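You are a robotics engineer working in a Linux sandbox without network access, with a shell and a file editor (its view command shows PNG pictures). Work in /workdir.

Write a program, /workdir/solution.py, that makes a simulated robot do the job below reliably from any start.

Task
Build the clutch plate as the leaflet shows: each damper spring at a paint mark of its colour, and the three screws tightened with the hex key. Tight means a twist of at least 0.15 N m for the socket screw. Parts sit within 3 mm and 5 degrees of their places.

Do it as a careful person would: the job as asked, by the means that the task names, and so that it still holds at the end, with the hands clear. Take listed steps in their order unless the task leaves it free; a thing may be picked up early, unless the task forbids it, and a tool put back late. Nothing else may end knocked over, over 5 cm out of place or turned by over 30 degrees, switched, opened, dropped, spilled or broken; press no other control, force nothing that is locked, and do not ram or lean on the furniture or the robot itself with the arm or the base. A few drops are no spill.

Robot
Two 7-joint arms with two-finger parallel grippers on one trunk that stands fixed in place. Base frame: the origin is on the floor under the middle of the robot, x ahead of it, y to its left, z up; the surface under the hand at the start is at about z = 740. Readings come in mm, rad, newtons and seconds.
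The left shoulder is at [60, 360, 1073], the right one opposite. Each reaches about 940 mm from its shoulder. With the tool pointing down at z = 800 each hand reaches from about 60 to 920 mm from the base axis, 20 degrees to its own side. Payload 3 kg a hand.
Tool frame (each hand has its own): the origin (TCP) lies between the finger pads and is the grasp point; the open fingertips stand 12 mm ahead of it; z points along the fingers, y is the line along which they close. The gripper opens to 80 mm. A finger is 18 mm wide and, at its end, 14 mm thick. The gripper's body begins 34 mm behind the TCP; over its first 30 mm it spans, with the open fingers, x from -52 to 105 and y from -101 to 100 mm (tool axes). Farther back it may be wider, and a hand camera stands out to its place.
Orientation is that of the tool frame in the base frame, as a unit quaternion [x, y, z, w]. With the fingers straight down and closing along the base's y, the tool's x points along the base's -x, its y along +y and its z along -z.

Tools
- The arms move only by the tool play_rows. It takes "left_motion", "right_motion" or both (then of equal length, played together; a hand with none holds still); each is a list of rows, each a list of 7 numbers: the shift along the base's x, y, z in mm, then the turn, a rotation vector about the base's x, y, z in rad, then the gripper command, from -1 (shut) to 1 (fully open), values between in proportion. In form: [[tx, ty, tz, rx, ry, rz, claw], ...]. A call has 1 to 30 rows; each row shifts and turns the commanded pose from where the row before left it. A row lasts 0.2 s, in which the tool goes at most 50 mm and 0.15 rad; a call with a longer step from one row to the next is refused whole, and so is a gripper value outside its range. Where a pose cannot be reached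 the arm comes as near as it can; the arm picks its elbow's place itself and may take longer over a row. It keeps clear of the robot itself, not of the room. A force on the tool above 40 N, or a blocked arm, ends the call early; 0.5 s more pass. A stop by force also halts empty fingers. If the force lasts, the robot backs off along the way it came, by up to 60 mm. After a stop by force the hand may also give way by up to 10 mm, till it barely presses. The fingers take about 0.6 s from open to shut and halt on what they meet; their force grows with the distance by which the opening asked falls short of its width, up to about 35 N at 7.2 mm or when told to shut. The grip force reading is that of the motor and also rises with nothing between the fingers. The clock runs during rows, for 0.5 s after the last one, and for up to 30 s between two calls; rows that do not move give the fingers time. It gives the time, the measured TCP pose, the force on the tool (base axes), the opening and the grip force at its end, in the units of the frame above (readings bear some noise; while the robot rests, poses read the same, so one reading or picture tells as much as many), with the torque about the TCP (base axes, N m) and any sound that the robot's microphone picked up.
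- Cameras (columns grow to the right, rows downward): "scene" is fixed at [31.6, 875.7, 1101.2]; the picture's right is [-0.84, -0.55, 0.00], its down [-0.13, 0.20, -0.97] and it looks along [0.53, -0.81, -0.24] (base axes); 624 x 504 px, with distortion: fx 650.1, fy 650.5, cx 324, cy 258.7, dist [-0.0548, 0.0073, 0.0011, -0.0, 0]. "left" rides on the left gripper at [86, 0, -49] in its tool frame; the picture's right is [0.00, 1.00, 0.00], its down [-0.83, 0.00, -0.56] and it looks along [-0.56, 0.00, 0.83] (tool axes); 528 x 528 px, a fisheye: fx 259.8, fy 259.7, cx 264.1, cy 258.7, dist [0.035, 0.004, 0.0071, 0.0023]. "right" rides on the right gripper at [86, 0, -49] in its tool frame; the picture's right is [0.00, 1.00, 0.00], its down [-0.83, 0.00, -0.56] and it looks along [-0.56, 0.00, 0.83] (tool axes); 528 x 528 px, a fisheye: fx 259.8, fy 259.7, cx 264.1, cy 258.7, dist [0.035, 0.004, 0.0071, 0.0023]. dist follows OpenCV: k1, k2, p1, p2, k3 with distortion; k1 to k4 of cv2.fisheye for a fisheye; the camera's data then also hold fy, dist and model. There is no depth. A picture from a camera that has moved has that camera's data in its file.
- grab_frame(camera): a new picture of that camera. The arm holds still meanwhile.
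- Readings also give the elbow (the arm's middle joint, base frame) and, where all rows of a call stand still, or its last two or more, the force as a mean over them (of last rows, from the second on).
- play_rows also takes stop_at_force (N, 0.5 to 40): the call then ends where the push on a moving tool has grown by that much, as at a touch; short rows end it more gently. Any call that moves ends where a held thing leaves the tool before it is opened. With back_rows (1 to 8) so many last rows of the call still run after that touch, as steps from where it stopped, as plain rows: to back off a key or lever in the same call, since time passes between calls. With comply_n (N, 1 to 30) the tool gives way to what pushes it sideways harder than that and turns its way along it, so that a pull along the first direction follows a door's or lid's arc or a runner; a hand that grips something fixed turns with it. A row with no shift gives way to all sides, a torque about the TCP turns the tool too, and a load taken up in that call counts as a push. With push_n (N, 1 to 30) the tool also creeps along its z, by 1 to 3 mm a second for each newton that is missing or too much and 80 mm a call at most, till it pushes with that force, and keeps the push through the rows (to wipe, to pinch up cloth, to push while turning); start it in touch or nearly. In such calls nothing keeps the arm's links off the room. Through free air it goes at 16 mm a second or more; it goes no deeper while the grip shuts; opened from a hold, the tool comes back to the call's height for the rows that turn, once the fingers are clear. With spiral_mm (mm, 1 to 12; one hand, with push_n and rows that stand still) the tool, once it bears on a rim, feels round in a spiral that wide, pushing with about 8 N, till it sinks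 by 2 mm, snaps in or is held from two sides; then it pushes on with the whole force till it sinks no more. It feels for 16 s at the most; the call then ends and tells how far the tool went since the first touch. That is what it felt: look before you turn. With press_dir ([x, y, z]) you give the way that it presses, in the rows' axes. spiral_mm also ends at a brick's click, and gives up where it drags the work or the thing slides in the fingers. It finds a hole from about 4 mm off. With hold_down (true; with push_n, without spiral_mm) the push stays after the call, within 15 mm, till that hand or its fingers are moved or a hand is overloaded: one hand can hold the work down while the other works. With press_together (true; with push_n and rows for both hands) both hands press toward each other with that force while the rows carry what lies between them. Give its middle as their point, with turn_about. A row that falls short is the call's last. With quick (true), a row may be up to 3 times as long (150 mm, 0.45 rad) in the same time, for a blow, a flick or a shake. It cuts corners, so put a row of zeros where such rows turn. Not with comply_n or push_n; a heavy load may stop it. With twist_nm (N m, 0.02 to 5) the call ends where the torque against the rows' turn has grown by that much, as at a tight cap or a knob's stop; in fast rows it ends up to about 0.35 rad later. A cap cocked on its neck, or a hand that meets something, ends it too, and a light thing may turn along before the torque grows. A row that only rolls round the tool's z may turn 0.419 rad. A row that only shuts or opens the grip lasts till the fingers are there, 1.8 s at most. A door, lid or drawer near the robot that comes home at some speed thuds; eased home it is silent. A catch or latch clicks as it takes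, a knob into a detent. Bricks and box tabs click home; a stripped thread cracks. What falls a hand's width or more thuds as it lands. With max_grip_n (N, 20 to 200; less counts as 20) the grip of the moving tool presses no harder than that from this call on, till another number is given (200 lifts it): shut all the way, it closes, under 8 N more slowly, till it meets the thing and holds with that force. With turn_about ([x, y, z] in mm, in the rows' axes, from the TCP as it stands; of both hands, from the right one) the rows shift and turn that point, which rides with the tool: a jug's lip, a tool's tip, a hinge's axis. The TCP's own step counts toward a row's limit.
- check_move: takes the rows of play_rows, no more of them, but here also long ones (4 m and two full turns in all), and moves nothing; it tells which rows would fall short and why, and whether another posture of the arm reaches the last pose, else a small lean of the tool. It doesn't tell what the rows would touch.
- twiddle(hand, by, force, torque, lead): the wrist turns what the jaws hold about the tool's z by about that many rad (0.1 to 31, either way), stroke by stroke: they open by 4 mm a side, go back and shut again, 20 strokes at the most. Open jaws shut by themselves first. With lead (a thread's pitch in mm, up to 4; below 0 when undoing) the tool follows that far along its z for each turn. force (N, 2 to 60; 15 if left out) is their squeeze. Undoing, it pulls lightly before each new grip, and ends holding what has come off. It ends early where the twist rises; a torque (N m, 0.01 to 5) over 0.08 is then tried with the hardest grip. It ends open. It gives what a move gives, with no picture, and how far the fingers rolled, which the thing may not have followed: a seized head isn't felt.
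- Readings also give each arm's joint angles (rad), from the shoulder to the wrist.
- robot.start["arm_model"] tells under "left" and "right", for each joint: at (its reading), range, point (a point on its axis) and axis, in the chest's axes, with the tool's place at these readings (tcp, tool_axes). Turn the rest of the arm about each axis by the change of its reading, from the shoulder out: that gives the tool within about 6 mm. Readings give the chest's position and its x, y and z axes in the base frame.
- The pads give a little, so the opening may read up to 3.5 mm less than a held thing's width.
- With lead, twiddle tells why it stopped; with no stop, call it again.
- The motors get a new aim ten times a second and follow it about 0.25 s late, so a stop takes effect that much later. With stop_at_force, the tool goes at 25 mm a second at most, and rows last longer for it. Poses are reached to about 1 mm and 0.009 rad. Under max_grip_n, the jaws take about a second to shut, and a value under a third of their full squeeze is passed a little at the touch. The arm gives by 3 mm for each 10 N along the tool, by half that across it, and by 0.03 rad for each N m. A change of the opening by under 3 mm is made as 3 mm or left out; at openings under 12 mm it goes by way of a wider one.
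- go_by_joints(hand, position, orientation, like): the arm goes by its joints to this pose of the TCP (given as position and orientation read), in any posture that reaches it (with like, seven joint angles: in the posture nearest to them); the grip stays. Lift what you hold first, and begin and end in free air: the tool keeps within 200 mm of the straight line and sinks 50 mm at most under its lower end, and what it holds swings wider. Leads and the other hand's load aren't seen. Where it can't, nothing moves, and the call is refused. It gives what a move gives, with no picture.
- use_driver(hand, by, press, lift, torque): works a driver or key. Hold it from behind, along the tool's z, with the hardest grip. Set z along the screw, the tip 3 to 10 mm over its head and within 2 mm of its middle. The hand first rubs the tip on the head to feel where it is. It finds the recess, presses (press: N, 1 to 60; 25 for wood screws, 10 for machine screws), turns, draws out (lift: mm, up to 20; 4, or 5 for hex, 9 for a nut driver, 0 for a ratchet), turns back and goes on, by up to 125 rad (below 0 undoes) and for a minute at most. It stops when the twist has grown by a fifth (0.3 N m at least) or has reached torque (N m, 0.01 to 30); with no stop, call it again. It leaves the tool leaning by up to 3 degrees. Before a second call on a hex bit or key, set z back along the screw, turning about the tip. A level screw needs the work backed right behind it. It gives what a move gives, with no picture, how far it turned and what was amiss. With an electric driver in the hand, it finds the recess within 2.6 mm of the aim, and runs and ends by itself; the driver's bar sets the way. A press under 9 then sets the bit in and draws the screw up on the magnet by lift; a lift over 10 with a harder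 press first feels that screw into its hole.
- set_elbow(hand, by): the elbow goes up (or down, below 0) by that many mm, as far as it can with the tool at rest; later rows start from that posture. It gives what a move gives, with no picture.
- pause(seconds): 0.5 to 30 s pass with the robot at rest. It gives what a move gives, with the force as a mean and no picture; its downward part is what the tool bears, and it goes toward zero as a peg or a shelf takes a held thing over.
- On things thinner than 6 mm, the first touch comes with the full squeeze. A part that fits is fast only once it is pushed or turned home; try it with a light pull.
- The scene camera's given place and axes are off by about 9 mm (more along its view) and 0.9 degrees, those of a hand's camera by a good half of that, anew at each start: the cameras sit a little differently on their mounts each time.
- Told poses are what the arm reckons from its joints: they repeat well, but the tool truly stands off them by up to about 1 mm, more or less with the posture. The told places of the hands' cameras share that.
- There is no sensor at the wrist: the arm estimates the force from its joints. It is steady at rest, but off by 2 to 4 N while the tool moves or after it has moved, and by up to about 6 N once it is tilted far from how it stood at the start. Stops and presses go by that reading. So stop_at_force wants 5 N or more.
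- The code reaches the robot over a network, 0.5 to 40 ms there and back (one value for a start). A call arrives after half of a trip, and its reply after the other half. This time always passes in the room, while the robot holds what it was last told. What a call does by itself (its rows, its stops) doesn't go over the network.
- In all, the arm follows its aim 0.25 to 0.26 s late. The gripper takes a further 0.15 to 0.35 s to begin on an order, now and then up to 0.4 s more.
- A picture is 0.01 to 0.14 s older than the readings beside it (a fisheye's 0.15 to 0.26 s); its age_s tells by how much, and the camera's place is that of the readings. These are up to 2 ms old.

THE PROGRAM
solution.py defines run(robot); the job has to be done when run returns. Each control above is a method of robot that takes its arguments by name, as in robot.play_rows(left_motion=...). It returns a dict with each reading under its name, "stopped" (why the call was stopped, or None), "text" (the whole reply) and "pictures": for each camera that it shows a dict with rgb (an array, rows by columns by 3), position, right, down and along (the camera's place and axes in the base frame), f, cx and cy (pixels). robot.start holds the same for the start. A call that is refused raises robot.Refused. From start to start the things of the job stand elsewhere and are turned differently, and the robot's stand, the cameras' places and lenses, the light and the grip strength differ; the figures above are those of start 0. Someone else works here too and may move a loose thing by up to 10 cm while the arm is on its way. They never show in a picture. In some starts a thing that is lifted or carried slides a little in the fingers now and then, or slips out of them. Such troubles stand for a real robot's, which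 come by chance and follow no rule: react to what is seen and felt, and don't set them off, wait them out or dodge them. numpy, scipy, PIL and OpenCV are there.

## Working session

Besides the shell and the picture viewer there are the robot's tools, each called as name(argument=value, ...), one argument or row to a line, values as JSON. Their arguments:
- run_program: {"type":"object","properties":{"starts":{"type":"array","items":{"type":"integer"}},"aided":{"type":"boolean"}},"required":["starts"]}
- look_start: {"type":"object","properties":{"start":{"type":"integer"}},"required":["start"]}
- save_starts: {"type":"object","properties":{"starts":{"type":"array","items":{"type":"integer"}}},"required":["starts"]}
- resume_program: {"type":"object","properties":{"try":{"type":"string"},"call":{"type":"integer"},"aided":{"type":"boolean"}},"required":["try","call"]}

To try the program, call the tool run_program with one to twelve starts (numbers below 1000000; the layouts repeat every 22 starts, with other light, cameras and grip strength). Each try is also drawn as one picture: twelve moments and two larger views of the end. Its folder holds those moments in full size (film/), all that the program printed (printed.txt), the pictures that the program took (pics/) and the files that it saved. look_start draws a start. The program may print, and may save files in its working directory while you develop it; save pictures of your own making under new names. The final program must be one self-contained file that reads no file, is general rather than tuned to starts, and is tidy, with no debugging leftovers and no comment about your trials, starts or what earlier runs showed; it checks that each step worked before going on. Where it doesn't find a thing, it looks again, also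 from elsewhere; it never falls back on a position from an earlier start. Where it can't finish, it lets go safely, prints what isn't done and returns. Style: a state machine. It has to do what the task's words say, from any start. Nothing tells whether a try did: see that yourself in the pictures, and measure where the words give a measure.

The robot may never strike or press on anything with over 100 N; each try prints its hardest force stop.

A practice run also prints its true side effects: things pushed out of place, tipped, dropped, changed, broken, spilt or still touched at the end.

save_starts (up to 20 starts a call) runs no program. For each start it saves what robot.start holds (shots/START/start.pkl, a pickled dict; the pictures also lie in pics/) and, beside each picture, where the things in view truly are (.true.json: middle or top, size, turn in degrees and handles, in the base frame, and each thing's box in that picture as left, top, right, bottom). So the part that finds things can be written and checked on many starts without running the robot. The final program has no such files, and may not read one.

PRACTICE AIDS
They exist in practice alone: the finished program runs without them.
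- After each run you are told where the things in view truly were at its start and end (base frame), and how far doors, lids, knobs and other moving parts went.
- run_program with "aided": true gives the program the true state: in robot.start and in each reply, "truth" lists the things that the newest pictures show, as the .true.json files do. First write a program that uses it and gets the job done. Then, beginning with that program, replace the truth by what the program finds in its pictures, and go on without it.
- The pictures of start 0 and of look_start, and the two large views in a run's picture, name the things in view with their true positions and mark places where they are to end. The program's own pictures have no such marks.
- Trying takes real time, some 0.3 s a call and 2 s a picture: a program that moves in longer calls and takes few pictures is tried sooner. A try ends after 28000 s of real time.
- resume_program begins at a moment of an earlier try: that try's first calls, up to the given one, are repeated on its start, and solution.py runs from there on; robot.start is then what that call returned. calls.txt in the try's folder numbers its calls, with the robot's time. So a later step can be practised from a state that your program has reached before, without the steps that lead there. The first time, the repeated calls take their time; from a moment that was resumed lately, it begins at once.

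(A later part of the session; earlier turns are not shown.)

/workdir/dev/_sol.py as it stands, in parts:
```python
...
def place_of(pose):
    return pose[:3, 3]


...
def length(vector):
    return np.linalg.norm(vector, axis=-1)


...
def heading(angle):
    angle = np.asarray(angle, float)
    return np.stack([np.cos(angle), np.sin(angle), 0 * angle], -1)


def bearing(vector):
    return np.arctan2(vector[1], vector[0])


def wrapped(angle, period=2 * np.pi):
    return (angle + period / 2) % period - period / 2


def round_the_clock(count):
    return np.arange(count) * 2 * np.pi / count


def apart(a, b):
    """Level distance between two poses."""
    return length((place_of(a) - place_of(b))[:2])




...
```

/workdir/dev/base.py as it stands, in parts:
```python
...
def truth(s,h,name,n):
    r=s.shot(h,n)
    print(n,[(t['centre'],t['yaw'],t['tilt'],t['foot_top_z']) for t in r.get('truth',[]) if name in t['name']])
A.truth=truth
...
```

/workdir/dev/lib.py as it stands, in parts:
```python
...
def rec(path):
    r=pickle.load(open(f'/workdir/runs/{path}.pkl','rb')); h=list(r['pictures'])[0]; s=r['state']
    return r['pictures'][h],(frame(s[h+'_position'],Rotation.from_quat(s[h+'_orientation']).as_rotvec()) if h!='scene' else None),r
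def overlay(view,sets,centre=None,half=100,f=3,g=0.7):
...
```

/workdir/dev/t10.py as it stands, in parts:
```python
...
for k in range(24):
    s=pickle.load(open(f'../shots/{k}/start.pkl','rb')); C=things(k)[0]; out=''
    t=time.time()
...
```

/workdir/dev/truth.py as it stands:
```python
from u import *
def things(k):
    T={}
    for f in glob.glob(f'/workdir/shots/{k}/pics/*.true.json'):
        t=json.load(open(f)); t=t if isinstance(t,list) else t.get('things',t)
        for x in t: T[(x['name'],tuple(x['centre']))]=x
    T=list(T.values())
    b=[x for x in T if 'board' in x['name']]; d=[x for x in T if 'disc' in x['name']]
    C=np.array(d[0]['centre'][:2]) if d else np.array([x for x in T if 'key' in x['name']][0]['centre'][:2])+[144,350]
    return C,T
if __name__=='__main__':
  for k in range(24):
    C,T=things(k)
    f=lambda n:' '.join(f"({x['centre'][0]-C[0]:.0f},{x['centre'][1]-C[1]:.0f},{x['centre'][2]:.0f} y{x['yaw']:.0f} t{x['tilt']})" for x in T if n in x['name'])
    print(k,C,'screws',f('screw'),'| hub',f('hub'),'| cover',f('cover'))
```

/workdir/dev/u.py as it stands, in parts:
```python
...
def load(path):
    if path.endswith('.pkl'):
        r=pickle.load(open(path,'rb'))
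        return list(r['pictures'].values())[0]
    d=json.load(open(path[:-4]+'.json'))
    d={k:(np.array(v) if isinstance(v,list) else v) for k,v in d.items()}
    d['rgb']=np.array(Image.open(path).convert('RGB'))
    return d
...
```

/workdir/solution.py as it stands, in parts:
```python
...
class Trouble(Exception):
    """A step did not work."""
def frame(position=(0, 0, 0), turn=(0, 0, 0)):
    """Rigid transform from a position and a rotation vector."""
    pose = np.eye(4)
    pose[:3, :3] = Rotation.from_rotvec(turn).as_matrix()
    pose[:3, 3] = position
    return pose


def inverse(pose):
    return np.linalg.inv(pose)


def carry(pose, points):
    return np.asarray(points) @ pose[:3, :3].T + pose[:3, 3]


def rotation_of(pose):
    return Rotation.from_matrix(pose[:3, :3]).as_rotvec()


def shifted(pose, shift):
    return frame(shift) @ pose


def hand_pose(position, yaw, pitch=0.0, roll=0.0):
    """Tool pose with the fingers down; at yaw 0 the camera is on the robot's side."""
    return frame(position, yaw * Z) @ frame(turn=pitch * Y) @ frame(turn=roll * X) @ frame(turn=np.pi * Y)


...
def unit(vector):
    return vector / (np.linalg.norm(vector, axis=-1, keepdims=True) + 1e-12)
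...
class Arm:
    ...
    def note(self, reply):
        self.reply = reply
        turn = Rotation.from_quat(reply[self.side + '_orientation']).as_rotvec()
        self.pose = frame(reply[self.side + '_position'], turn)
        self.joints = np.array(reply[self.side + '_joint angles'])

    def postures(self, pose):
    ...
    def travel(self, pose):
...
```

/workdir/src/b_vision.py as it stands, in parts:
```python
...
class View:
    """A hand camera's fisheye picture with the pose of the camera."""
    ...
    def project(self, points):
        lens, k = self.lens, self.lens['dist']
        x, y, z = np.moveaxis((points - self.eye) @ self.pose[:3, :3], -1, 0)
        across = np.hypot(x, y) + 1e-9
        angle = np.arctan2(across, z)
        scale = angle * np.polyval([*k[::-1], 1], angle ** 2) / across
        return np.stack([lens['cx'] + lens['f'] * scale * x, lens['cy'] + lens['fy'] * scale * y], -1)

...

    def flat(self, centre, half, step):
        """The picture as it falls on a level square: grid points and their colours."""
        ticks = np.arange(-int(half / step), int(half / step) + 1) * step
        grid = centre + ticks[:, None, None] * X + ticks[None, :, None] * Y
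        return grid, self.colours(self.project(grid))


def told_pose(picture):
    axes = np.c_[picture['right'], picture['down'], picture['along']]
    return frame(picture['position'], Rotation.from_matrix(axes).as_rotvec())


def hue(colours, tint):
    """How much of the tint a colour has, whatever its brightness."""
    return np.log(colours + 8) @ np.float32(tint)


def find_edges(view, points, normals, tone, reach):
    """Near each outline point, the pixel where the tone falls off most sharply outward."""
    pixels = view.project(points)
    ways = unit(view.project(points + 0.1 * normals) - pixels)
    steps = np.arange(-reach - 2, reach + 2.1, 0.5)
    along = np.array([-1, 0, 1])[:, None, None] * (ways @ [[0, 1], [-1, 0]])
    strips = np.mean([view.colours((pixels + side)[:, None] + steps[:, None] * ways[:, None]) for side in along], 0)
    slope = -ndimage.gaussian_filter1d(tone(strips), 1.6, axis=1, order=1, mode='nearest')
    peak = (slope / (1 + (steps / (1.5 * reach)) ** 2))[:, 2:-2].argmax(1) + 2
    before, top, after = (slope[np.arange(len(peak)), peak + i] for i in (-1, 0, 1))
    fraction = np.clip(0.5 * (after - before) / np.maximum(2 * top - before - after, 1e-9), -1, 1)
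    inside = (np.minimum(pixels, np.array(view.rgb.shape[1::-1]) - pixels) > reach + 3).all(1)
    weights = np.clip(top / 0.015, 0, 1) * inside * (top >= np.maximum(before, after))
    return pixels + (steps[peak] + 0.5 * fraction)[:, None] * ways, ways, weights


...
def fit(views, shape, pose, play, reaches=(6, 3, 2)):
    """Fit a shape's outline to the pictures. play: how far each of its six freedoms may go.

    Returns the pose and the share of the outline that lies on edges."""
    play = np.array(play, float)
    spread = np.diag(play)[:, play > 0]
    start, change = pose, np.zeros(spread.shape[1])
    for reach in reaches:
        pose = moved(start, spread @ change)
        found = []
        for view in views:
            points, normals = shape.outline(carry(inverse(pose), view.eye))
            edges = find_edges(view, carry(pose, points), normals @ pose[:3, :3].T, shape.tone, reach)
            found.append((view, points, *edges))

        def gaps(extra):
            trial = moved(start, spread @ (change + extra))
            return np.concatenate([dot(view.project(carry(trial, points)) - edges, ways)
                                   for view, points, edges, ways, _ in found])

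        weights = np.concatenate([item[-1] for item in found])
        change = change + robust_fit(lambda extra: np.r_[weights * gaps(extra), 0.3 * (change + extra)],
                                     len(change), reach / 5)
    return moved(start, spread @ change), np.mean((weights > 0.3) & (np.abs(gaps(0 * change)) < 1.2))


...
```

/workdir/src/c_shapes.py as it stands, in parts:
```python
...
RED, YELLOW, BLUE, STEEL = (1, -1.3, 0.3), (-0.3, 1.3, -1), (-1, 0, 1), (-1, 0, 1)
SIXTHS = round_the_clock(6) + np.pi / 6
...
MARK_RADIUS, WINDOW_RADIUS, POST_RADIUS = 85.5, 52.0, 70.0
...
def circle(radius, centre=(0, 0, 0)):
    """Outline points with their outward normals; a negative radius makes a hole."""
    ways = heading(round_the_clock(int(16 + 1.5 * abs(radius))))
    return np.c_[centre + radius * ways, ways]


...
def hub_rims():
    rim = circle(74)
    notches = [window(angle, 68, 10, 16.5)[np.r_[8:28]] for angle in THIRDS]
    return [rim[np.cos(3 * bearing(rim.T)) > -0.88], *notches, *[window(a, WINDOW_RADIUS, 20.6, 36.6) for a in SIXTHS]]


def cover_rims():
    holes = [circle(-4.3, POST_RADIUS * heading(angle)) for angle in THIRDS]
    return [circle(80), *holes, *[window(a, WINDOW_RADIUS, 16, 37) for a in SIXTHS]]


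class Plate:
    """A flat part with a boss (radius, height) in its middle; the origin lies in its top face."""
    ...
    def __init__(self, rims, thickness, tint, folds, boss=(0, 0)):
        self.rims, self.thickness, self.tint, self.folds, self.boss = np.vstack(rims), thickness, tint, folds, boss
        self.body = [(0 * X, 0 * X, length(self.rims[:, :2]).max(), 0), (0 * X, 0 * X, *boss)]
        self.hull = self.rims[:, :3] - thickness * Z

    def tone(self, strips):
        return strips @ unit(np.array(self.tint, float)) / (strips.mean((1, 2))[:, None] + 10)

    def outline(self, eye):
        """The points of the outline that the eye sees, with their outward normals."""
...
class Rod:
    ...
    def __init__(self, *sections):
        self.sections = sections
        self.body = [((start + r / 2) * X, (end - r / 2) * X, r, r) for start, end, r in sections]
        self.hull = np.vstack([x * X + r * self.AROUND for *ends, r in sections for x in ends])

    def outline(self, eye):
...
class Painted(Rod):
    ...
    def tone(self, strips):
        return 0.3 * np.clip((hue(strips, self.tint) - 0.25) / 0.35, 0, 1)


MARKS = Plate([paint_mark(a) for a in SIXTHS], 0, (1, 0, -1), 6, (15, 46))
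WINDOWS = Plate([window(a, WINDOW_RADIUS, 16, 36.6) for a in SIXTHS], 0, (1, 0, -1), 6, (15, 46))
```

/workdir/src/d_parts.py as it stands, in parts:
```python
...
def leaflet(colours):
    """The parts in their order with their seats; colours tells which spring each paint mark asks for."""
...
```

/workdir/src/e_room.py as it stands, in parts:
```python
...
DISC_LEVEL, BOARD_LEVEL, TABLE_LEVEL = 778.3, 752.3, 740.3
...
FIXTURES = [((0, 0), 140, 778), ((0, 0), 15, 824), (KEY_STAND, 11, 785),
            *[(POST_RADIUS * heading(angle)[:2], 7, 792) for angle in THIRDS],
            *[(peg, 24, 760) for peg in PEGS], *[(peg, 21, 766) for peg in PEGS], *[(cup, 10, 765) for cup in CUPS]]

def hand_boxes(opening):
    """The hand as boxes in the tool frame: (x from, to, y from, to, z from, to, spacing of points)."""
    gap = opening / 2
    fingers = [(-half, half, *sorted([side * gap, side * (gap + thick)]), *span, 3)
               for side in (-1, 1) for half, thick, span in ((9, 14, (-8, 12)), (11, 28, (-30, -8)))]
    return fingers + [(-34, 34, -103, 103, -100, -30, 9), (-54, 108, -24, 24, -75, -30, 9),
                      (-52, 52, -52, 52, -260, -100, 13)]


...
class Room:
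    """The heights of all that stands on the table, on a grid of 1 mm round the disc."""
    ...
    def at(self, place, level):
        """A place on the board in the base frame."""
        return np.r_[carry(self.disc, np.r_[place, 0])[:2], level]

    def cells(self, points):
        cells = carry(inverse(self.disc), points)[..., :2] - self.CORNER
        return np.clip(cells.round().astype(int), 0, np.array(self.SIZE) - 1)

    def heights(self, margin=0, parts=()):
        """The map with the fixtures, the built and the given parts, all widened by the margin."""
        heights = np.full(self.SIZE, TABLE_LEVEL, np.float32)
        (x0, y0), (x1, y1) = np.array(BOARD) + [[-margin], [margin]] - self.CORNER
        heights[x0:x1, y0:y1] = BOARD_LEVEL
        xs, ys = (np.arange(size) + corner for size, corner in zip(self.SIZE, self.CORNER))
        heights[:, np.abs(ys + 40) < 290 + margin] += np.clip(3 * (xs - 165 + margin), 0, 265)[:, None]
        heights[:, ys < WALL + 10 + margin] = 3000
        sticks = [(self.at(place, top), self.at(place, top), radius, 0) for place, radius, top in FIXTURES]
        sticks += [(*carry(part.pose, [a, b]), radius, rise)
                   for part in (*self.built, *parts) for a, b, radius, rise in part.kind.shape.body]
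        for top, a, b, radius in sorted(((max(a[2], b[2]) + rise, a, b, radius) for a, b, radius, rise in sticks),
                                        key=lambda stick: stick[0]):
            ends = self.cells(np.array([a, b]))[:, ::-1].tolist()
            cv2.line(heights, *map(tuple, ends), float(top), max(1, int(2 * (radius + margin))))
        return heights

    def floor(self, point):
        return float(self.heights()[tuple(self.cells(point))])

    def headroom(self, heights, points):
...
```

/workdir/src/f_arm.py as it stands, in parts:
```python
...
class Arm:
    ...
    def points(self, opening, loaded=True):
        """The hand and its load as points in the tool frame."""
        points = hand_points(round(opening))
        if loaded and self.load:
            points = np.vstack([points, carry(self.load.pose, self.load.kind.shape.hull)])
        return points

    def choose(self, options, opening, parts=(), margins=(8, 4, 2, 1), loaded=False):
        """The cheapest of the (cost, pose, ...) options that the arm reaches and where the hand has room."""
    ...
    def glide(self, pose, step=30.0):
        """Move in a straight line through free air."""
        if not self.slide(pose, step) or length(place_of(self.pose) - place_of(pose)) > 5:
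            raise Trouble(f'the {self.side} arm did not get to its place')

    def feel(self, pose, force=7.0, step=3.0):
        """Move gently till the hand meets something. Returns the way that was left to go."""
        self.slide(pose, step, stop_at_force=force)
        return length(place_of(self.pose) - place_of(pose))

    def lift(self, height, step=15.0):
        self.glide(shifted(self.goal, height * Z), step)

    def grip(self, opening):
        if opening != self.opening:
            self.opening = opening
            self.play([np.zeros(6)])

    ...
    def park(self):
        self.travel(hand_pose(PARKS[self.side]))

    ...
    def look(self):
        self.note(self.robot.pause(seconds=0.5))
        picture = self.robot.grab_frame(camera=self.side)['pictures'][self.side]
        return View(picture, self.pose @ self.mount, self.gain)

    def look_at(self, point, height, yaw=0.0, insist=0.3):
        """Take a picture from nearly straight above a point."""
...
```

```bash
cd /workdir/src; python3 - <<'E'
s=open('b_vision.py').read()
s=s.replace('''def find_edges(view, points, normals, tone, reach):
    """Near each outline point, the pixel where the tone falls off most sharply outward."""''','''def rate(strips):
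    return ndimage.gaussian_filter1d(strips, 1.6, axis=1, order=1, mode='nearest')


def find_edges(view, points, normals, sharpness, reach):
    """Near each outline point, the pixel with the sharpest edge across the outline."""''')
s=s.replace("""    slope = -ndimage.gaussian_filter1d(tone(strips), 1.6, axis=1, order=1, mode='nearest')
""","""    slope = sharpness(strips)
""").replace('shape.tone, reach','shape.sharpness, reach')
open('b_vision.py','w').write(s)
s=open('c_shapes.py').read()
s=s.replace('''    def tone(self, strips):
        return strips @ unit(np.array(self.tint, float)) / (strips.mean((1, 2))[:, None] + 10)
''','''    def sharpness(self, strips):
        change = rate(strips) / (strips.mean((1, 2), keepdims=True) + 10)
        return length(change) if self.tint is None else -change @ unit(np.array(self.tint, float))
''')
s=s.replace('''    def tone(self, strips):
        return 0.3 * np.clip((hue(strips, self.tint) - 0.25) / 0.35, 0, 1)
''','''    def sharpness(self, strips):
        return -0.3 * rate(np.clip((hue(strips, self.tint) - 0.25) / 0.35, 0, 1))
''')
s=s.replace("MARKS = Plate","STEEL_ON_STEEL = {'hub': Plate(hub_rims(), 0, None, 3, (21.5, 26)), 'cover': Plate(cover_rims(), 0, None, 3, (26, 20))}\nMARKS = Plate")
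open('c_shapes.py','w').write(s)
s=open('e_room.py').read()
s=s.replace("(peg, 21, 766)","(peg, 17, 767)")
s=s.replace('''    def floor(self, point):
        return float(self.heights()[tuple(self.cells(point))])
''','''    def settled(self, part, eye):
        """The part moved along the line of sight to where it rests on what lies under it."""
        heights, pose = self.heights(), part.pose
        for _ in range(2):
            under = heights[tuple(self.cells(carry(pose, part.kind.shape.hull)).T)]
            sight = place_of(pose) - eye
            pose = shifted(pose, sight * (np.percentile(under, 70) + part.kind.rest - pose[2, 3]) / sight[2])
        return Part(part.kind, pose)
''')
open('e_room.py','w').write(s)
E
cat > h_job.py <<'E'
# ---------------------------------------------------------------- the job

LOOKOUTS = {'left': [(-50, 310), (60, 400), (-120, 420), (0, 0), (-120, 150), (-70, -200)],
            'right': [(-50, -270), (60, -340), (-120, -380), (0, 0), (-120, -100), (-70, 200)]}


class Job:
    """The state machine. Each state is a method that returns the next one."""

    def __init__(self, robot):
        self.robot, self.room = robot, None
        self.arms = {side: Arm(robot, side) for side in ('left', 'right')}
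        self.arm, self.parked = None, set()
        self.todo, self.target, self.setbacks = [], None, 0

    def use(self, side):
        """Work with this arm, the other being out of the way."""
        for other in self.arms.keys() - self.parked - {side}:
            self.arms[other].park()
        self.arm, self.parked = self.arms[side], self.arms.keys() - {side}
        return self.arm

    # ---- getting ready

    def find_disc(self):
        left = self.arms['left']
        views = [View(picture, told_pose(picture)) for picture in map(self.robot.start['pictures'].get, self.arms)]
        for place in ((520, 200, 1080), (680, 150, 1080), None):
            found = [item for view in views for item in spot(view, WINDOWS, (600, 0, DISC_LEVEL), 260, 3)]
            score, pose = max(found, key=lambda item: item[0], default=(0, None))
            if score > 0.55:
                break
            if place is None:
                raise Trouble('the clutch disc is not in sight')
            left.glide(hand_pose(place))
            views = [left.look()]
        self.room = Room(frame(place_of(pose), wrapped(rotation_of(pose)[2], np.pi / 3) * Z))
        for arm in self.arms.values():
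            arm.room = self.room
        return self.calibrate

    def calibrate(self):
        """Learn where each camera truly sits, and read the paint marks."""
        for side in ('left', 'right'):
            if self.arms[side].disc is not None:
                continue
            arm, views, tools = self.use(side), [], []
            for yaw, aside in ((-1.2, 0), (0, 80), (0, -80), (1.2, 0)):
                views.append(arm.look_at(self.room.at((0, aside), DISC_LEVEL), 180 + 15 * self.setbacks, yaw, 2))
                tools.append(arm.pose)
            arm.mount, disc = calibrate(views, tools, arm.mount, self.room.disc)
            bare_steel = np.vstack([radius * heading(round_the_clock(60)) for radius in (32, 72)])
            arm.gain = 100 / np.median([view.colours_at(carry(disc, bare_steel)) for view in views], (0, 1))
            marks = np.median([view.colours_at(carry(disc, MARK_RADIUS * heading(SIXTHS))) for view in views], 0)
            colours = [RED_SPRING if hue(c, RED) > hue(c, YELLOW) else YELLOW_SPRING for c in marks * arm.gain]
            if colours.count(RED_SPRING) != 3:
                raise Trouble('the paint marks cannot be read')
            arm.disc = self.room.disc = disc
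            self.todo = leaflet(colours)
        return self.next_step

    def next_step(self):
        self.setbacks = 0
        return self.find if self.todo else self.finish

    # ---- finding and taking a part

    def note_parts(self, view, centre, half):
        """Bring the room's loose parts up to date within a square."""
        room = self.room
        room.loose = [part for part in room.loose if np.abs(place_of(part.pose) - centre)[:2].max() > half]
        for kind in {step.kind.name: step.kind for step in self.todo if step.kind.side == self.arm.side}.values():
            sighted = spot(view, kind.shape, np.r_[centre[:2], centre[2] + kind.rest], half)
            parts = [room.settled(Part(kind, pose), view.eye) for _, pose in sighted]
            parts = [part for part in parts if not any(built.kind is kind and apart(built.pose, part.pose) < 20
                                                       for built in room.built)]
            room.loose += parts[:sum(step.kind is kind for step in self.todo)]

    def grasp(self, part):
        """The easiest grasp of a part that also lets the hand put it in: cost, pose, hold and turn."""
        arm, kind, best = self.arm, part.kind, (np.inf, None)
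        others = [other for other in self.room.loose if other is not part]
        for cost, hold in kind.holds:
            cost += self.release(kind, inverse(hold))[0]
            options = [(cost + extra, part.pose @ turn @ hold, hold, turn) for extra, turn in kind.alike]
            best = min(best, arm.choose(options, kind.opening, others), key=lambda choice: choice[0])
        return best

    def release(self, kind, held):
        """The easiest pose from which a part that is held so can be let go on its seat: cost, pose and turn."""
        seat = shifted(self.arm.disc @ self.todo[0].pose, kind.drop * Z)
        options = [(cost, seat @ turn @ inverse(held), turn) for cost, turn in kind.alike]
        return self.arm.choose(options, kind.width + 4, margins=(2, 0))

    def find(self):
        kind = self.todo[0].kind
        arm = self.use(kind.side)
        for place in LOOKOUTS[kind.side]:
            centre = self.room.at(place, BOARD_LEVEL)
            self.note_parts(arm.look_at(centre, 300), centre, 210)
            choices = [(self.grasp(part)[0], part) for part in self.room.loose if part.kind is kind]
            cost, self.target = min(choices, key=lambda choice: choice[0], default=(np.inf, None))
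            if np.isfinite(cost):
                return self.pick
        raise Trouble(f'no {kind.name} is within reach')

    def pick(self):
        arm, room, kind = self.arm, self.room, self.target.kind
        arm.grip(kind.opening)
        centre = place_of(self.target.pose)
        top = arm.look_at(centre, 150, bearing(-self.grasp(self.target)[1][:3, 0]))
        self.note_parts(top, centre - kind.rest * Z, 50)
        near = [part for part in room.loose if part.kind is kind and apart(part.pose, self.target.pose) < 18]
        if not near:
            raise Trouble(f'the {kind.name} is no longer there')
        cost, grasp, *rest = self.grasp(near[0])
        if grasp is None:
            raise Trouble(f'the {kind.name} cannot be grasped')
        pose, _ = fit([top], kind.shape, near[0].pose, [4, 4, 0, 0, 0, 10])
        arm.travel(shifted(pose @ rest[1] @ rest[0], 32 * Z))
        part = Part(kind, self.pose_from_two(kind, pose, top, arm.look()))
        room.loose = [other for other in room.loose if other is not near[0]]
        cost, grasp, *rest = self.grasp(part)
        if grasp is None:
            raise Trouble(f'the {kind.name} cannot be grasped')
        hold, turn = rest
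        if length(rotation_of(grasp @ inverse(arm.goal))) > 0.6:
            arm.travel(shifted(grasp, 32 * Z))
        arm.glide(shifted(grasp, 22 * Z))
        if arm.feel(grasp, 9, 5) > 2.5:
            raise Trouble(f'the fingers met something on their way to the {kind.name}')
        arm.grip(0)
        held = inverse(arm.pose) @ part.pose @ turn
        held[1, 3] = 0
        if isinstance(kind.shape, Rod):
            held[:3, :3] = hold[:3, :3].T
        arm.load = Part(kind, held)
        self.check_grip()
        arm.lift(30)
        self.check_load(arm.look())
        return self.place

    def pose_from_two(self, kind, pose, top, side):
        """A part's pose from a view from above and one from the side."""
        starts = [pose]
        play = [2, 2, 2, 2, 2, 4]
        if isinstance(kind.shape, Rod):
            sight = place_of(pose) - top.eye
            starts = [shifted(pose, sight * (level - pose[2, 3]) / sight[2]) @ frame(turn=pitch * Y) for level, pitch in
                      ((pose[2, 3], 0), (BOARD_LEVEL + 10, 0), (TABLE_LEVEL + 10, 0), (757, 0.35), (757, -0.35))]
            play = [3, 3, 3, 0, 10, 10]
        pose, _ = max((fit([top, side], kind.shape, start, play) for start in starts), key=lambda result: result[1])
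        if fit([side], kind.shape, pose, [0.3, 0.3, 0, 0, 0, 0], (3,))[1] < 0.25:
            raise Trouble(f'the {kind.name} is not where it was seen')
        if length(pose[2, :2]) < 0.15:
            pose = frame(place_of(pose), bearing(pose[:3, 0]) * Z)
        return pose

    def check_grip(self):
        arm = self.arm
        if abs(arm.width - arm.load.kind.width) > 2.5:
            raise Trouble(f'the {arm.load.kind.name} is not rightly in the jaws')

    def check_load(self, view):
        """See that the part is still in the jaws, and follow it if it has slid."""
        arm, kind = self.arm, self.arm.load.kind
        self.check_grip()
        pose, share = fit([view], kind.shape, arm.pose @ arm.load.pose, [2, 2, 2, 3, 3, 3])

    # ---- putting a part in

    def place(self):
        arm, kind = self.arm, self.arm.load.kind
        _, release, *rest = self.release(kind, arm.load.pose)
        if release is None:
            raise Trouble(f'the {kind.name} cannot be put in as it is held')
        arm.travel(shifted(release, kind.entry * Z))
        view = arm.look()
        self.check_load(view)
        disc, _ = fit([view], MARKS, arm.disc, [1, 1, 0, 0, 0, 0], (3, 2))
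        release = shifted(disc @ self.todo[0].pose, kind.drop * Z) @ rest[0] @ inverse(arm.load.pose)
        height = kind.entry
        for offset in SEARCH:
            aim = release @ frame(offset)
            arm.glide(shifted(aim, height * Z))
            left = arm.feel(shifted(aim, -0.5 * Z))
            if left < 2.5:
                break
            height = left + 3
            arm.lift(4)
        else:
            raise Trouble(f'the {kind.name} does not go in')
        arm.grip(kind.width + 6)
        arm.load = None
        arm.lift(35)
        return self.check

    def check(self):
        arm, (kind, seat) = self.arm, self.todo[0]
        view = arm.look_at(place_of(arm.disc @ seat), 130, bearing(-arm.goal[:3, 0]))
        disc, _ = fit([view], MARKS, arm.disc, [1, 1, 0, 0, 0, 1], (3, 2))
        pose, share = fit([view], STEEL_ON_STEEL.get(kind.name, kind.shape), disc @ seat, [1, 1, 2, 2, 2, 2])
        self.room.built.append(Part(kind, arm.disc @ seat))
        self.todo.pop(0)
        return self.next_step

    # ---- trouble and the end

    def recover(self, trouble):
        self.setbacks += 1
        if self.setbacks > 4:
            return self.give_up
        if any(arm.disc is None for arm in self.arms.values()):
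            return self.calibrate if self.room else self.give_up
        if self.arm.load and self.arm.width > 5:
            return self.give_up
        self.arm.load = None
        self.arm.lift(30)
        return self.find

    def give_up(self):
        print('Not done:', ', '.join(step.kind.name for step in self.todo))

    def finish(self):
        self.arm.park()


SEARCH = [0 * X, *0.8 * heading(round_the_clock(4) + np.pi / 2), *1.5 * heading(round_the_clock(8))]


def run(robot):
    job = Job(robot)
    state = job.find_disc
    while state:
        try:
            state = state()
        except (Trouble, robot.Refused) as trouble:
            state = job.recover(trouble)
E
python3 - <<'E'
s=open('/workdir/src/b_vision.py').read()
s=s.replace('''    def flat(''','''    def colours_at(self, points):
        return self.colours(self.project(points[None]))[0]

    def flat(''')
s=s.replace("grid = centre + ticks","grid = np.array(centre) + ticks")
open('/workdir/src/b_vision.py','w').write(s)
E
cd ../dev; cat > z_debug.py <<'E'


# ======== dev only
import pickle, time, traceback, os
np.set_printoptions(precision=1, suppress=True, linewidth=250)
_D = dict(t=0.0, calls=0, looks=[], log=None, job=None, truth=None, n=0)
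def _log(*a):
    if _D['log'] is None: _D['log'] = open('log.txt', 'a')
    print(f"{_D['calls']:4d} {_D['t']:6.1f}", *a, file=_D['log'], flush=True)
def _name(shape):
    for k, v in globals().items():
        if v is shape and k.isupper(): return k
        if isinstance(v, Kind) and v.shape is shape: return v.name
    return 'shape'
class _Robot:
    def __init__(s, r): s.r = r; s.start = r.start; s.Refused = r.Refused
    def __getattr__(s, n):
        f = getattr(s.r, n)
        def g(**k):
            _D['calls'] += 1
            try: r = f(**k)
            except s.Refused as e: _log('REFUSED', n, e); raise
            _D['t'] = r.get('clock', _D['t']); _D['reply'] = r if 'clock' in r else _D.get('reply')
            if 'truth' in r and n == 'grab_frame': _D['truth'] = r['truth']
            extra = [l for l in r['text'].split('\n') if not l.startswith(('left_', 'right_', 'chest', 'clock', 'stopped')) and n != 'grab_frame']
            if r.get('stopped') or extra: _log('   !', n, str(r.get('stopped'))[:90], str(extra)[:300])
            return r
        return g
_fit = fit
def fit(views, shape, pose, play, *a, **k):
    p, q = _fit(views, shape, pose, play, *a, **k); d = inverse(pose) @ p
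    _log('   fit', _name(shape), [getattr(v, 'n', -1) for v in views], f'q={q:.2f}', place_of(p), 'd', place_of(p) - place_of(pose), 'deg', np.degrees(rotation_of(d)))
    _D['looks'].append(('fit', _name(shape), [getattr(v, 'n', -1) for v in views], pose, p, q))
    return p, q
_spot = spot
def spot(view, shape, *a, **k):
    r = _spot(view, shape, *a, **k); _log('   spot', _name(shape), [(round(float(s), 2), place_of(p)[:2].round().tolist()) for s, p in r[:6]]); return r
def _wrap(cls, name, after):
    f = getattr(cls, name)
    def g(self, *a, **k):
        r = f(self, *a, **k); after(self, r, *a, **k); return r
    setattr(cls, name, g)
def _looked(arm, v):
    v.n = _D['calls']; _D['looks'].append(('look', v.n, arm.side, arm.pose, arm.mount, arm.gain, arm.disc, arm.load and (arm.load.kind.name, arm.load.pose), _D['truth']))
    tr = ''
    if arm.load and _D['truth']:
        T = [t for t in _D['truth'] if t['name'].split()[-1] == arm.load.kind.name.split()[-1]]
        if T:
            t = min(T, key=lambda t: length(t['centre'] - place_of(arm.pose))); tr = f"truth-load {t['centre'] - place_of(arm.pose @ arm.load.pose)} y{t['yaw']} t{t['tilt']}"
    _log('  look', arm.side, place_of(arm.pose), 'w', arm.width, tr)
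_wrap(Arm, 'look', _looked)
_wrap(Arm, 'travel', lambda a, r, p, *x, **k: _log('  travel', a.side, place_of(p), 'yaw', round(np.degrees(bearing(-p[:3, 0]))), 'tilt', round(np.degrees(np.arccos(-p[2, 2] * 0.999999))), a.joints))
_wrap(Arm, 'feel', lambda a, r, p, *x, **k: _log('  feel', place_of(p), 'off', place_of(a.pose) - place_of(p), 'F', _D['reply'][a.side + '_ft_force'], 'w', a.width))
_wrap(Arm, 'grip', lambda a, r, w: _log('  grip', a.side, round(w, 1), '->', a.width))
def _dump():
    j = _D['job']
    pickle.dump(_D['looks'], open('looks.pkl', 'wb'))
def _state(j):
    P = lambda L: [(p.kind.name, p.pose) for p in L]
    return dict(room=j.room and (j.room.disc, P(j.room.built), P(j.room.loose)), todo=P(j.todo), parked=set(j.parked), side=j.arm and j.arm.side,
                target=j.target and P([j.target]), arms={s: (a.mount, a.gain, a.disc, a.opening, a.goal, a.load and P([a.load])) for s, a in j.arms.items()},
                extra={k: v for k, v in vars(j).items() if k not in ('robot', 'room', 'todo', 'parked', 'arm', 'arms', 'target') and not callable(v)})
def _restore(j, d):
    K = {v.name: v for v in globals().values() if isinstance(v, Kind)}; P = lambda L: [Part(K[n], p) for n, p in L]
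    j.room = Room(d['room'][0]); j.room.built, j.room.loose = P(d['room'][1]), P(d['room'][2]); j.todo = P(d['todo']); j.parked = d['parked']; j.arm = j.arms[d['side']]
    j.target = d['target'] and P(d['target'])[0]; vars(j).update(d['extra'])
    for s, a in j.arms.items():
        a.mount, a.gain, a.disc, a.opening, a.goal, l = d['arms'][s]; a.load = l and P(l)[0]; a.room = j.room
def run(robot):
    t0 = time.time(); states = {}; trouble_count = []
    robot = _Robot(robot)
    if RESUME:
        d = pickle.load(open(f'/workdir/runs/{RESUME[0]}/states.pkl', 'rb')); now = robot.start; robot.start = d['start']
        job = Job(robot); _restore(job, d[RESUME[1]]); state = getattr(job, d[RESUME[1]]['state']); _D['calls'] = RESUME[1]
        for a in job.arms.values(): a.note(now if 'clock' in now else d[RESUME[1]]['reply'])
    else:
        job = Job(robot); state = job.find_disc
    states['start'] = {k: v for k, v in robot.start.items()}
    _D['job'] = job
    try:
        while state:
            state = HOOK(job, state)
            if not state: break
            _log('STATE', state.__name__, job.todo[0].kind.name if job.todo else '', len(job.todo))
            states[_D['calls']] = dict(_state(job), state=state.__name__, reply={k: v for k, v in (_D.get('reply') or {}).items() if k != 'pictures'})
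            try: state = state()
            except (Trouble, robot.Refused) as trouble:
                _log('TROUBLE', trouble); trouble_count.append(f"{_D['calls']}:{str(trouble)[:50]}"); state = job.recover(trouble)
            _dump(); pickle.dump(states, open('states.pkl', 'wb'))
    except Exception:
        _log(traceback.format_exc()); print('CRASH', traceback.format_exc()[-300:])
    _dump(); print(f"t={_D['t']:.0f} real={time.time() - t0:.0f}", trouble_count[:6])
RESUME = None
def HOOK(job, state): return state
E
cat > mk.sh <<'E'
#!/bin/bash
# mk.sh [extra python]
cd /workdir; cat src/[a-z]_*.py dev/z_debug.py > solution.py; echo "$1" >> solution.py; python3 -c "import solution"
E
chmod +x mk.sh; ./mk.sh
cat > fake.py <<'E'
"""offline planning check with a kinematic fake robot"""
from lib import *
from truth import things
def setup(k):
    st=pickle.load(open(f'../shots/{k}/start.pkl','rb')); C,T=things(k)
    class R:
        start=st; Refused=KeyError; log=[]
        def reply(s):
            r={'stopped':None}
            for h,a in job.arms.items():
                r.update({h+'_position':place_of(s.p[h]),h+'_orientation':Rotation.from_matrix(s.p[h][:3,:3]).as_quat(),h+'_joint angles':s.q[h],h+'_width':a.opening if not a.load else a.load.kind.width})
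            return r
        def play_rows(s,**k):
            for h in job.arms:
                if h+'_motion' in k:
                    for row in k[h+'_motion']:
                        p=place_of(s.p[h])+row[:3]; s.p[h]=frame(turn=row[3:6])@s.p[h]; s.p[h][:3,3]=p
                    q,c=job.arms[h].postures(s.p[h]); c=c+length(q-s.q[h])**2
                    if np.isfinite(c).any(): s.q[h]=q[np.nanargmin(c)]
                    else: s.log.append(('unreach',h,place_of(s.p[h]).round()))
            return s.reply()
        def go_by_joints(s,hand,position,orientation,like):
            s.p[hand]=frame(position,Rotation.from_quat(orientation).as_rotvec()); s.q[hand]=np.array(like); s.level=position[2]; return s.reply()
        def pause(s,**k): return s.reply()
        def grab_frame(s,camera): return st
    r=R(); job=Job(r); r.p={h:a.pose for h,a in job.arms.items()}; r.q={h:a.joints for h,a in job.arms.items()}
    job.room=Room(frame([*C,778.3]))
    for a in job.arms.values(): a.room=job.room; a.disc=job.room.disc
    job.todo=leaflet([RED_SPRING,YELLOW_SPRING]*3)
    K={'red damper':RED_SPRING,'yellow damper':YELLOW_SPRING,'hub':HUB,'cover':COVER,'washer':WASHER,'preload':BLUE_RING}
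    for t in T:
        for n,kind in K.items():
            if n in t['name']:
                c=np.array(t['centre'],float); c[2]=c[2]+.3 if 'damper ' in n+' ' and 'spring' in t['name'] else t['foot_top_z'][0]+kind.rest+.3
                job.room.loose.append(Part(kind,frame(c,np.radians(t['yaw']+(0 if 'spring' in t['name'] else 90))*Z)))
    return job,r,C,T
tilt=lambda p:round(np.degrees(np.arccos(-p[2,2]*.999999)))
if __name__=='__main__':
  for k in map(int,sys.argv[1:]):
    job,r,C,T=setup(k); out=f'{k}'; t0=time.time()
    try:
        for side in('left','right'):
            arm=job.use(side)
            for yaw,aside in ((-1.2,0),(0,80),(0,-80),(1.2,0)): arm.look_at(job.room.at((0,aside),DISC_LEVEL),180,yaw,2)
        while job.todo:
            kind=job.todo[0].kind; arm=job.use(kind.side); out+=' | '+kind.name[:4]
            arm.look_at(job.room.at(LOOKOUTS[kind.side][0],752),300)
            ch=[(job.grasp(p),p) for p in job.room.loose if p.kind is kind]
            if not ch: out+=' none'; job.todo.pop(0); continue
            (c,g,*rest),p=min(ch,key=lambda c:c[0][0]); out+=f' {c:.1f}'
            arm.grip(kind.opening); arm.look_at(place_of(p.pose),150,bearing(-g[:3,0])); arm.travel(shifted(g,32*Z)); arm.glide(g)
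            job.room.loose=[o for o in job.room.loose if o is not p]; arm.load=Part(kind,inverse(rest[0])); arm.grip(0); arm.lift(30)
            _,rel,_=job.release(kind,arm.load.pose); arm.travel(shifted(rel,kind.entry*Z)); out+=f' L{r.level:.0f}'+(f' t{tilt(g)},{tilt(rel)}' if tilt(g)+tilt(rel) else ''); arm.glide(rel); arm.load=None; arm.grip(kind.width+6); arm.lift(35)
            job.room.built.append(Part(kind,arm.disc@job.todo.pop(0).pose))
    except Exception as e: out+=f' EXC {e!r}'
    print(out,r.log[:2],round(time.time()-t0))
E
python3 fake.py 0 1 2 6
```

```text
0 | fric inf EXC TypeError("'NoneType' object is not subscriptable") [] 1
1 | fric inf EXC TypeError("'NoneType' object is not subscriptable") [] 1
2 | fric inf EXC TypeError("'NoneType' object is not subscriptable") [] 1
6 | fric inf EXC TypeError("'NoneType' object is not subscriptable") [] 1
```

```bash
cd /workdir/src; python3 - <<'E'
s=open('c_shapes.py').read()
s=s.replace('''        self.body = [(0 * X, 0 * X, length(self.rims[:, :2]).max(), 0), (0 * X, 0 * X, *boss)]
        self.hull = self.rims[:, :3] - thickness * Z
''','''        self.blocks = [self.rims[:, :3], circle(boss[0], boss[1] * Z)[:, :3]]
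        self.hull = self.rims[:, :3] - thickness * Z
''')
s=s.replace('''        self.body = [((start + r / 2) * X, (end - r / 2) * X, r, r) for start, end, r in sections]
        self.hull = np.vstack([x * X + r * self.AROUND for *ends, r in sections for x in ends])
''','''        self.blocks = [np.vstack([x * X + r * self.AROUND for x in ends]) for *ends, r in sections]
        self.hull = np.vstack(self.blocks)
''')
open('c_shapes.py','w').write(s)
s=open('e_room.py').read()
a=s.index('        sticks = [(self.at'); b=s.index('        return heights\n')
s=s[:a]+'''        blocks = [circle(radius, self.at(place, top))[:, :3] for place, radius, top in FIXTURES]
        blocks += [carry(part.pose, block) for part in (*self.built, *parts) for block in part.kind.shape.blocks]
        for block in sorted(blocks, key=lambda block: block[:, 2].max()):
            outline = cv2.convexHull(self.cells(block)[:, ::-1].astype(np.int32))
            cv2.fillConvexPoly(heights, outline, block[:, 2].max())
            cv2.polylines(heights, [outline], True, block[:, 2].max(), max(1, 2 * margin))
'''+s[b:]
s=s.replace('(11, 28, (-30, -8))','(11, 28, (-34, -8))').replace('-100, -30, 9','-100, -33, 9').replace('-75, -30, 9','-75, -33, 9')
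open('e_room.py','w').write(s)
s=open('h_job.py').read()
a=s.index('    def release('); b=s.index('    def find(')
s=s[:a]+'''    def release(self, kind, held):
        """The easiest pose from which a part that is held so can be let go on its seat: cost and pose."""
        seat = self.arm.disc @ self.todo[0].pose
        options = [(cost + extra / 4, shifted(seat, (kind.drop + extra) * Z) @ turn @ inverse(held))
                   for cost, turn in kind.alike for extra in (0, 2, 6)]
        return self.arm.choose(options, kind.width + 4, margins=(1,))

'''+s[b:]
s=s.replace("_, release, *rest = self.release","_, release = self.release")
s=s.replace("""        release = shifted(disc @ self.todo[0].pose, kind.drop * Z) @ rest[0] @ inverse(arm.load.pose)
""","""        release = shifted(release, place_of(disc) - place_of(arm.disc))
""")
open('h_job.py','w').write(s)
E
cd ../dev; sed -i 's/_,rel,_=job/_,rel=job/' fake.py; python3 fake.py 0 1 2 6
```

```text
0 | fric 0.1 L860 | hub 0.1 L880 | red  0.1 L840 | red  1.6 L840 | red  0.1 L880 | yell 0.2 L840 | yell 0.2 L880 | yell 0.2 L880 | fric 1.6 L860 | prel 1.6 L860 | cove 0.1 L860 [] 5
1 | fric 0.4 L860 | hub 0.1 L880 | red  0.1 L840 | red  4.2 L840 t7,0 | red  0.2 L880 | yell 0.2 L840 | yell 0.6 L860 | yell 3.6 L860 t14,0 | fric 2.0 L860 | prel 2.1 L860 | cove 0.1 L860 [] 5
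2 | fric 0.1 L860 | hub 0.2 L880 | red  1.9 L840 t0,14 | red  0.1 L840 | red  5.6 L880 t14,14 | yell 0.1 L840 | yell 0.1 L860 | yell 1.9 L860 t0,14 | fric 1.6 L860 | prel 1.6 L860 | cove 0.1 L860 [] 5
6 | fric 0.1 L860 | hub 0.1 L880 | red  0.4 L840 | red  0.1 L840 | red  0.8 L880 t0,7 | yell 0.1 L840 | yell 0.1 L880 | yell 1.8 L860 t0,14 | fric 1.6 L860 | prel 1.6 L860 | cove 0.1 L860 [] 4
```

```bash
cd /workdir/dev; python3 fake.py 3 4 5 7 8 9 10 11 12 13 14 15 16 17 18 19 20 21 | sed 's/ L[0-9]*//g; s/ | /|/g' ; ./mk.sh
```

```text
3|fric 0.1|hub 0.1|red  0.1|red  0.2|red  0.2|yell 0.5|yell 0.7|yell 2.4 t7,0|fric 1.7|prel 1.6|cove 0.1 [] 4
4|fric 0.1|hub 0.1|red  0.1|red  0.1|red  0.2|yell 0.3|yell 0.3|yell 0.4|fric 1.7|prel 1.6|cove 0.1 [] 4
5|fric 0.1|hub 0.1|red  0.1|red  0.1|red  0.1|yell 0.1|yell 0.2|yell 0.2|fric 1.6|prel 1.6|cove 0.1 [] 4
7|fric 0.1|hub 0.1|red  0.1|red  0.1|red  0.1|yell 0.5|yell 1.9 t14,0|yell 4.0 t14,0|fric 1.7|prel 1.6|cove 0.1 [] 6
8|fric 0.1|hub 0.1|red  0.1|red  0.2|red  0.2|yell 0.6|yell 1.4 t7,0|yell 1.6 t14,0|fric 1.7|prel 1.6|cove 0.1 [] 6
9|fric 0.2|hub 0.1|red  0.1|red  0.1|red  0.1|yell 0.1|yell 0.2|yell 0.5|fric 1.7|prel 1.7|cove 0.1 [] 6
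10|fric 0.2|hub 0.1|red  0.1|red  0.1|red  0.1|yell 0.1|yell 0.2|yell 0.2|fric 1.7|prel 1.7|cove 0.1 [] 6
11|fric 0.1|hub 0.1|red  0.1|red  0.1|red  0.1|yell 0.1|yell 0.1|yell 0.1|fric 1.6|prel 1.6|cove 0.1 [] 5
12|fric 0.1|hub 0.1|red  0.1|red  0.2|red  1.7|yell 0.4|yell 0.5|yell 0.7|fric 1.7|prel 1.6|cove 0.1 [] 6
13|fric 0.4|hub 0.1|red  0.1|red  0.1|red  0.2|yell 0.2|yell 0.6|yell 1.9 t14,0|fric 2.0|prel 2.1|cove 0.1 [] 7
14|fric 0.1|hub 0.1|red  0.1|red  0.1|red  inf EXC TypeError("'NoneType' object is not subscriptable") [] 4
15|fric 0.1|hub 0.1|red  0.1|red  0.1|red  0.1|yell 0.2|yell 0.3|yell 0.7|fric 1.7|prel 1.6|cove 0.1 [] 7
16|fric 0.1|hub 0.1|red  0.1|red  0.1|red  0.1|yell 0.1|yell 0.3|yell 2.8 t7,0|fric 1.6|prel 1.6|cove 0.1 [] 7
17|fric 0.1|hub 0.1|red  0.1|red  0.1|red  0.1|yell 0.2|yell 0.2|yell 0.2|fric 1.6|prel 1.6|cove 0.1 [] 5
18|fric 0.1|hub 0.1|red  0.1|red  0.1|red  0.1|yell 0.1|yell 0.1|yell 0.2|fric 1.6|prel 1.6|cove 0.1 [] 5
19|fric 0.1|hub 0.1|red  0.1|red  0.1|red  0.1|yell 0.3|yell 0.7|yell 0.4|fric 1.6|prel 1.6|cove 0.1 [] 6
20|fric 0.1|hub 0.1|red  0.1|red  0.1|red  0.1|yell 0.1|yell 0.2|yell 1.4 t7,0|fric 1.6|prel 1.6|cove 0.1 [] 6
21|fric 0.1|hub 0.1|red  0.1|red  0.5|red  0.1|yell 0.7|yell 1.6|yell 0.2|fric 1.6|prel 1.6|cove 0.1 [] 5
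```

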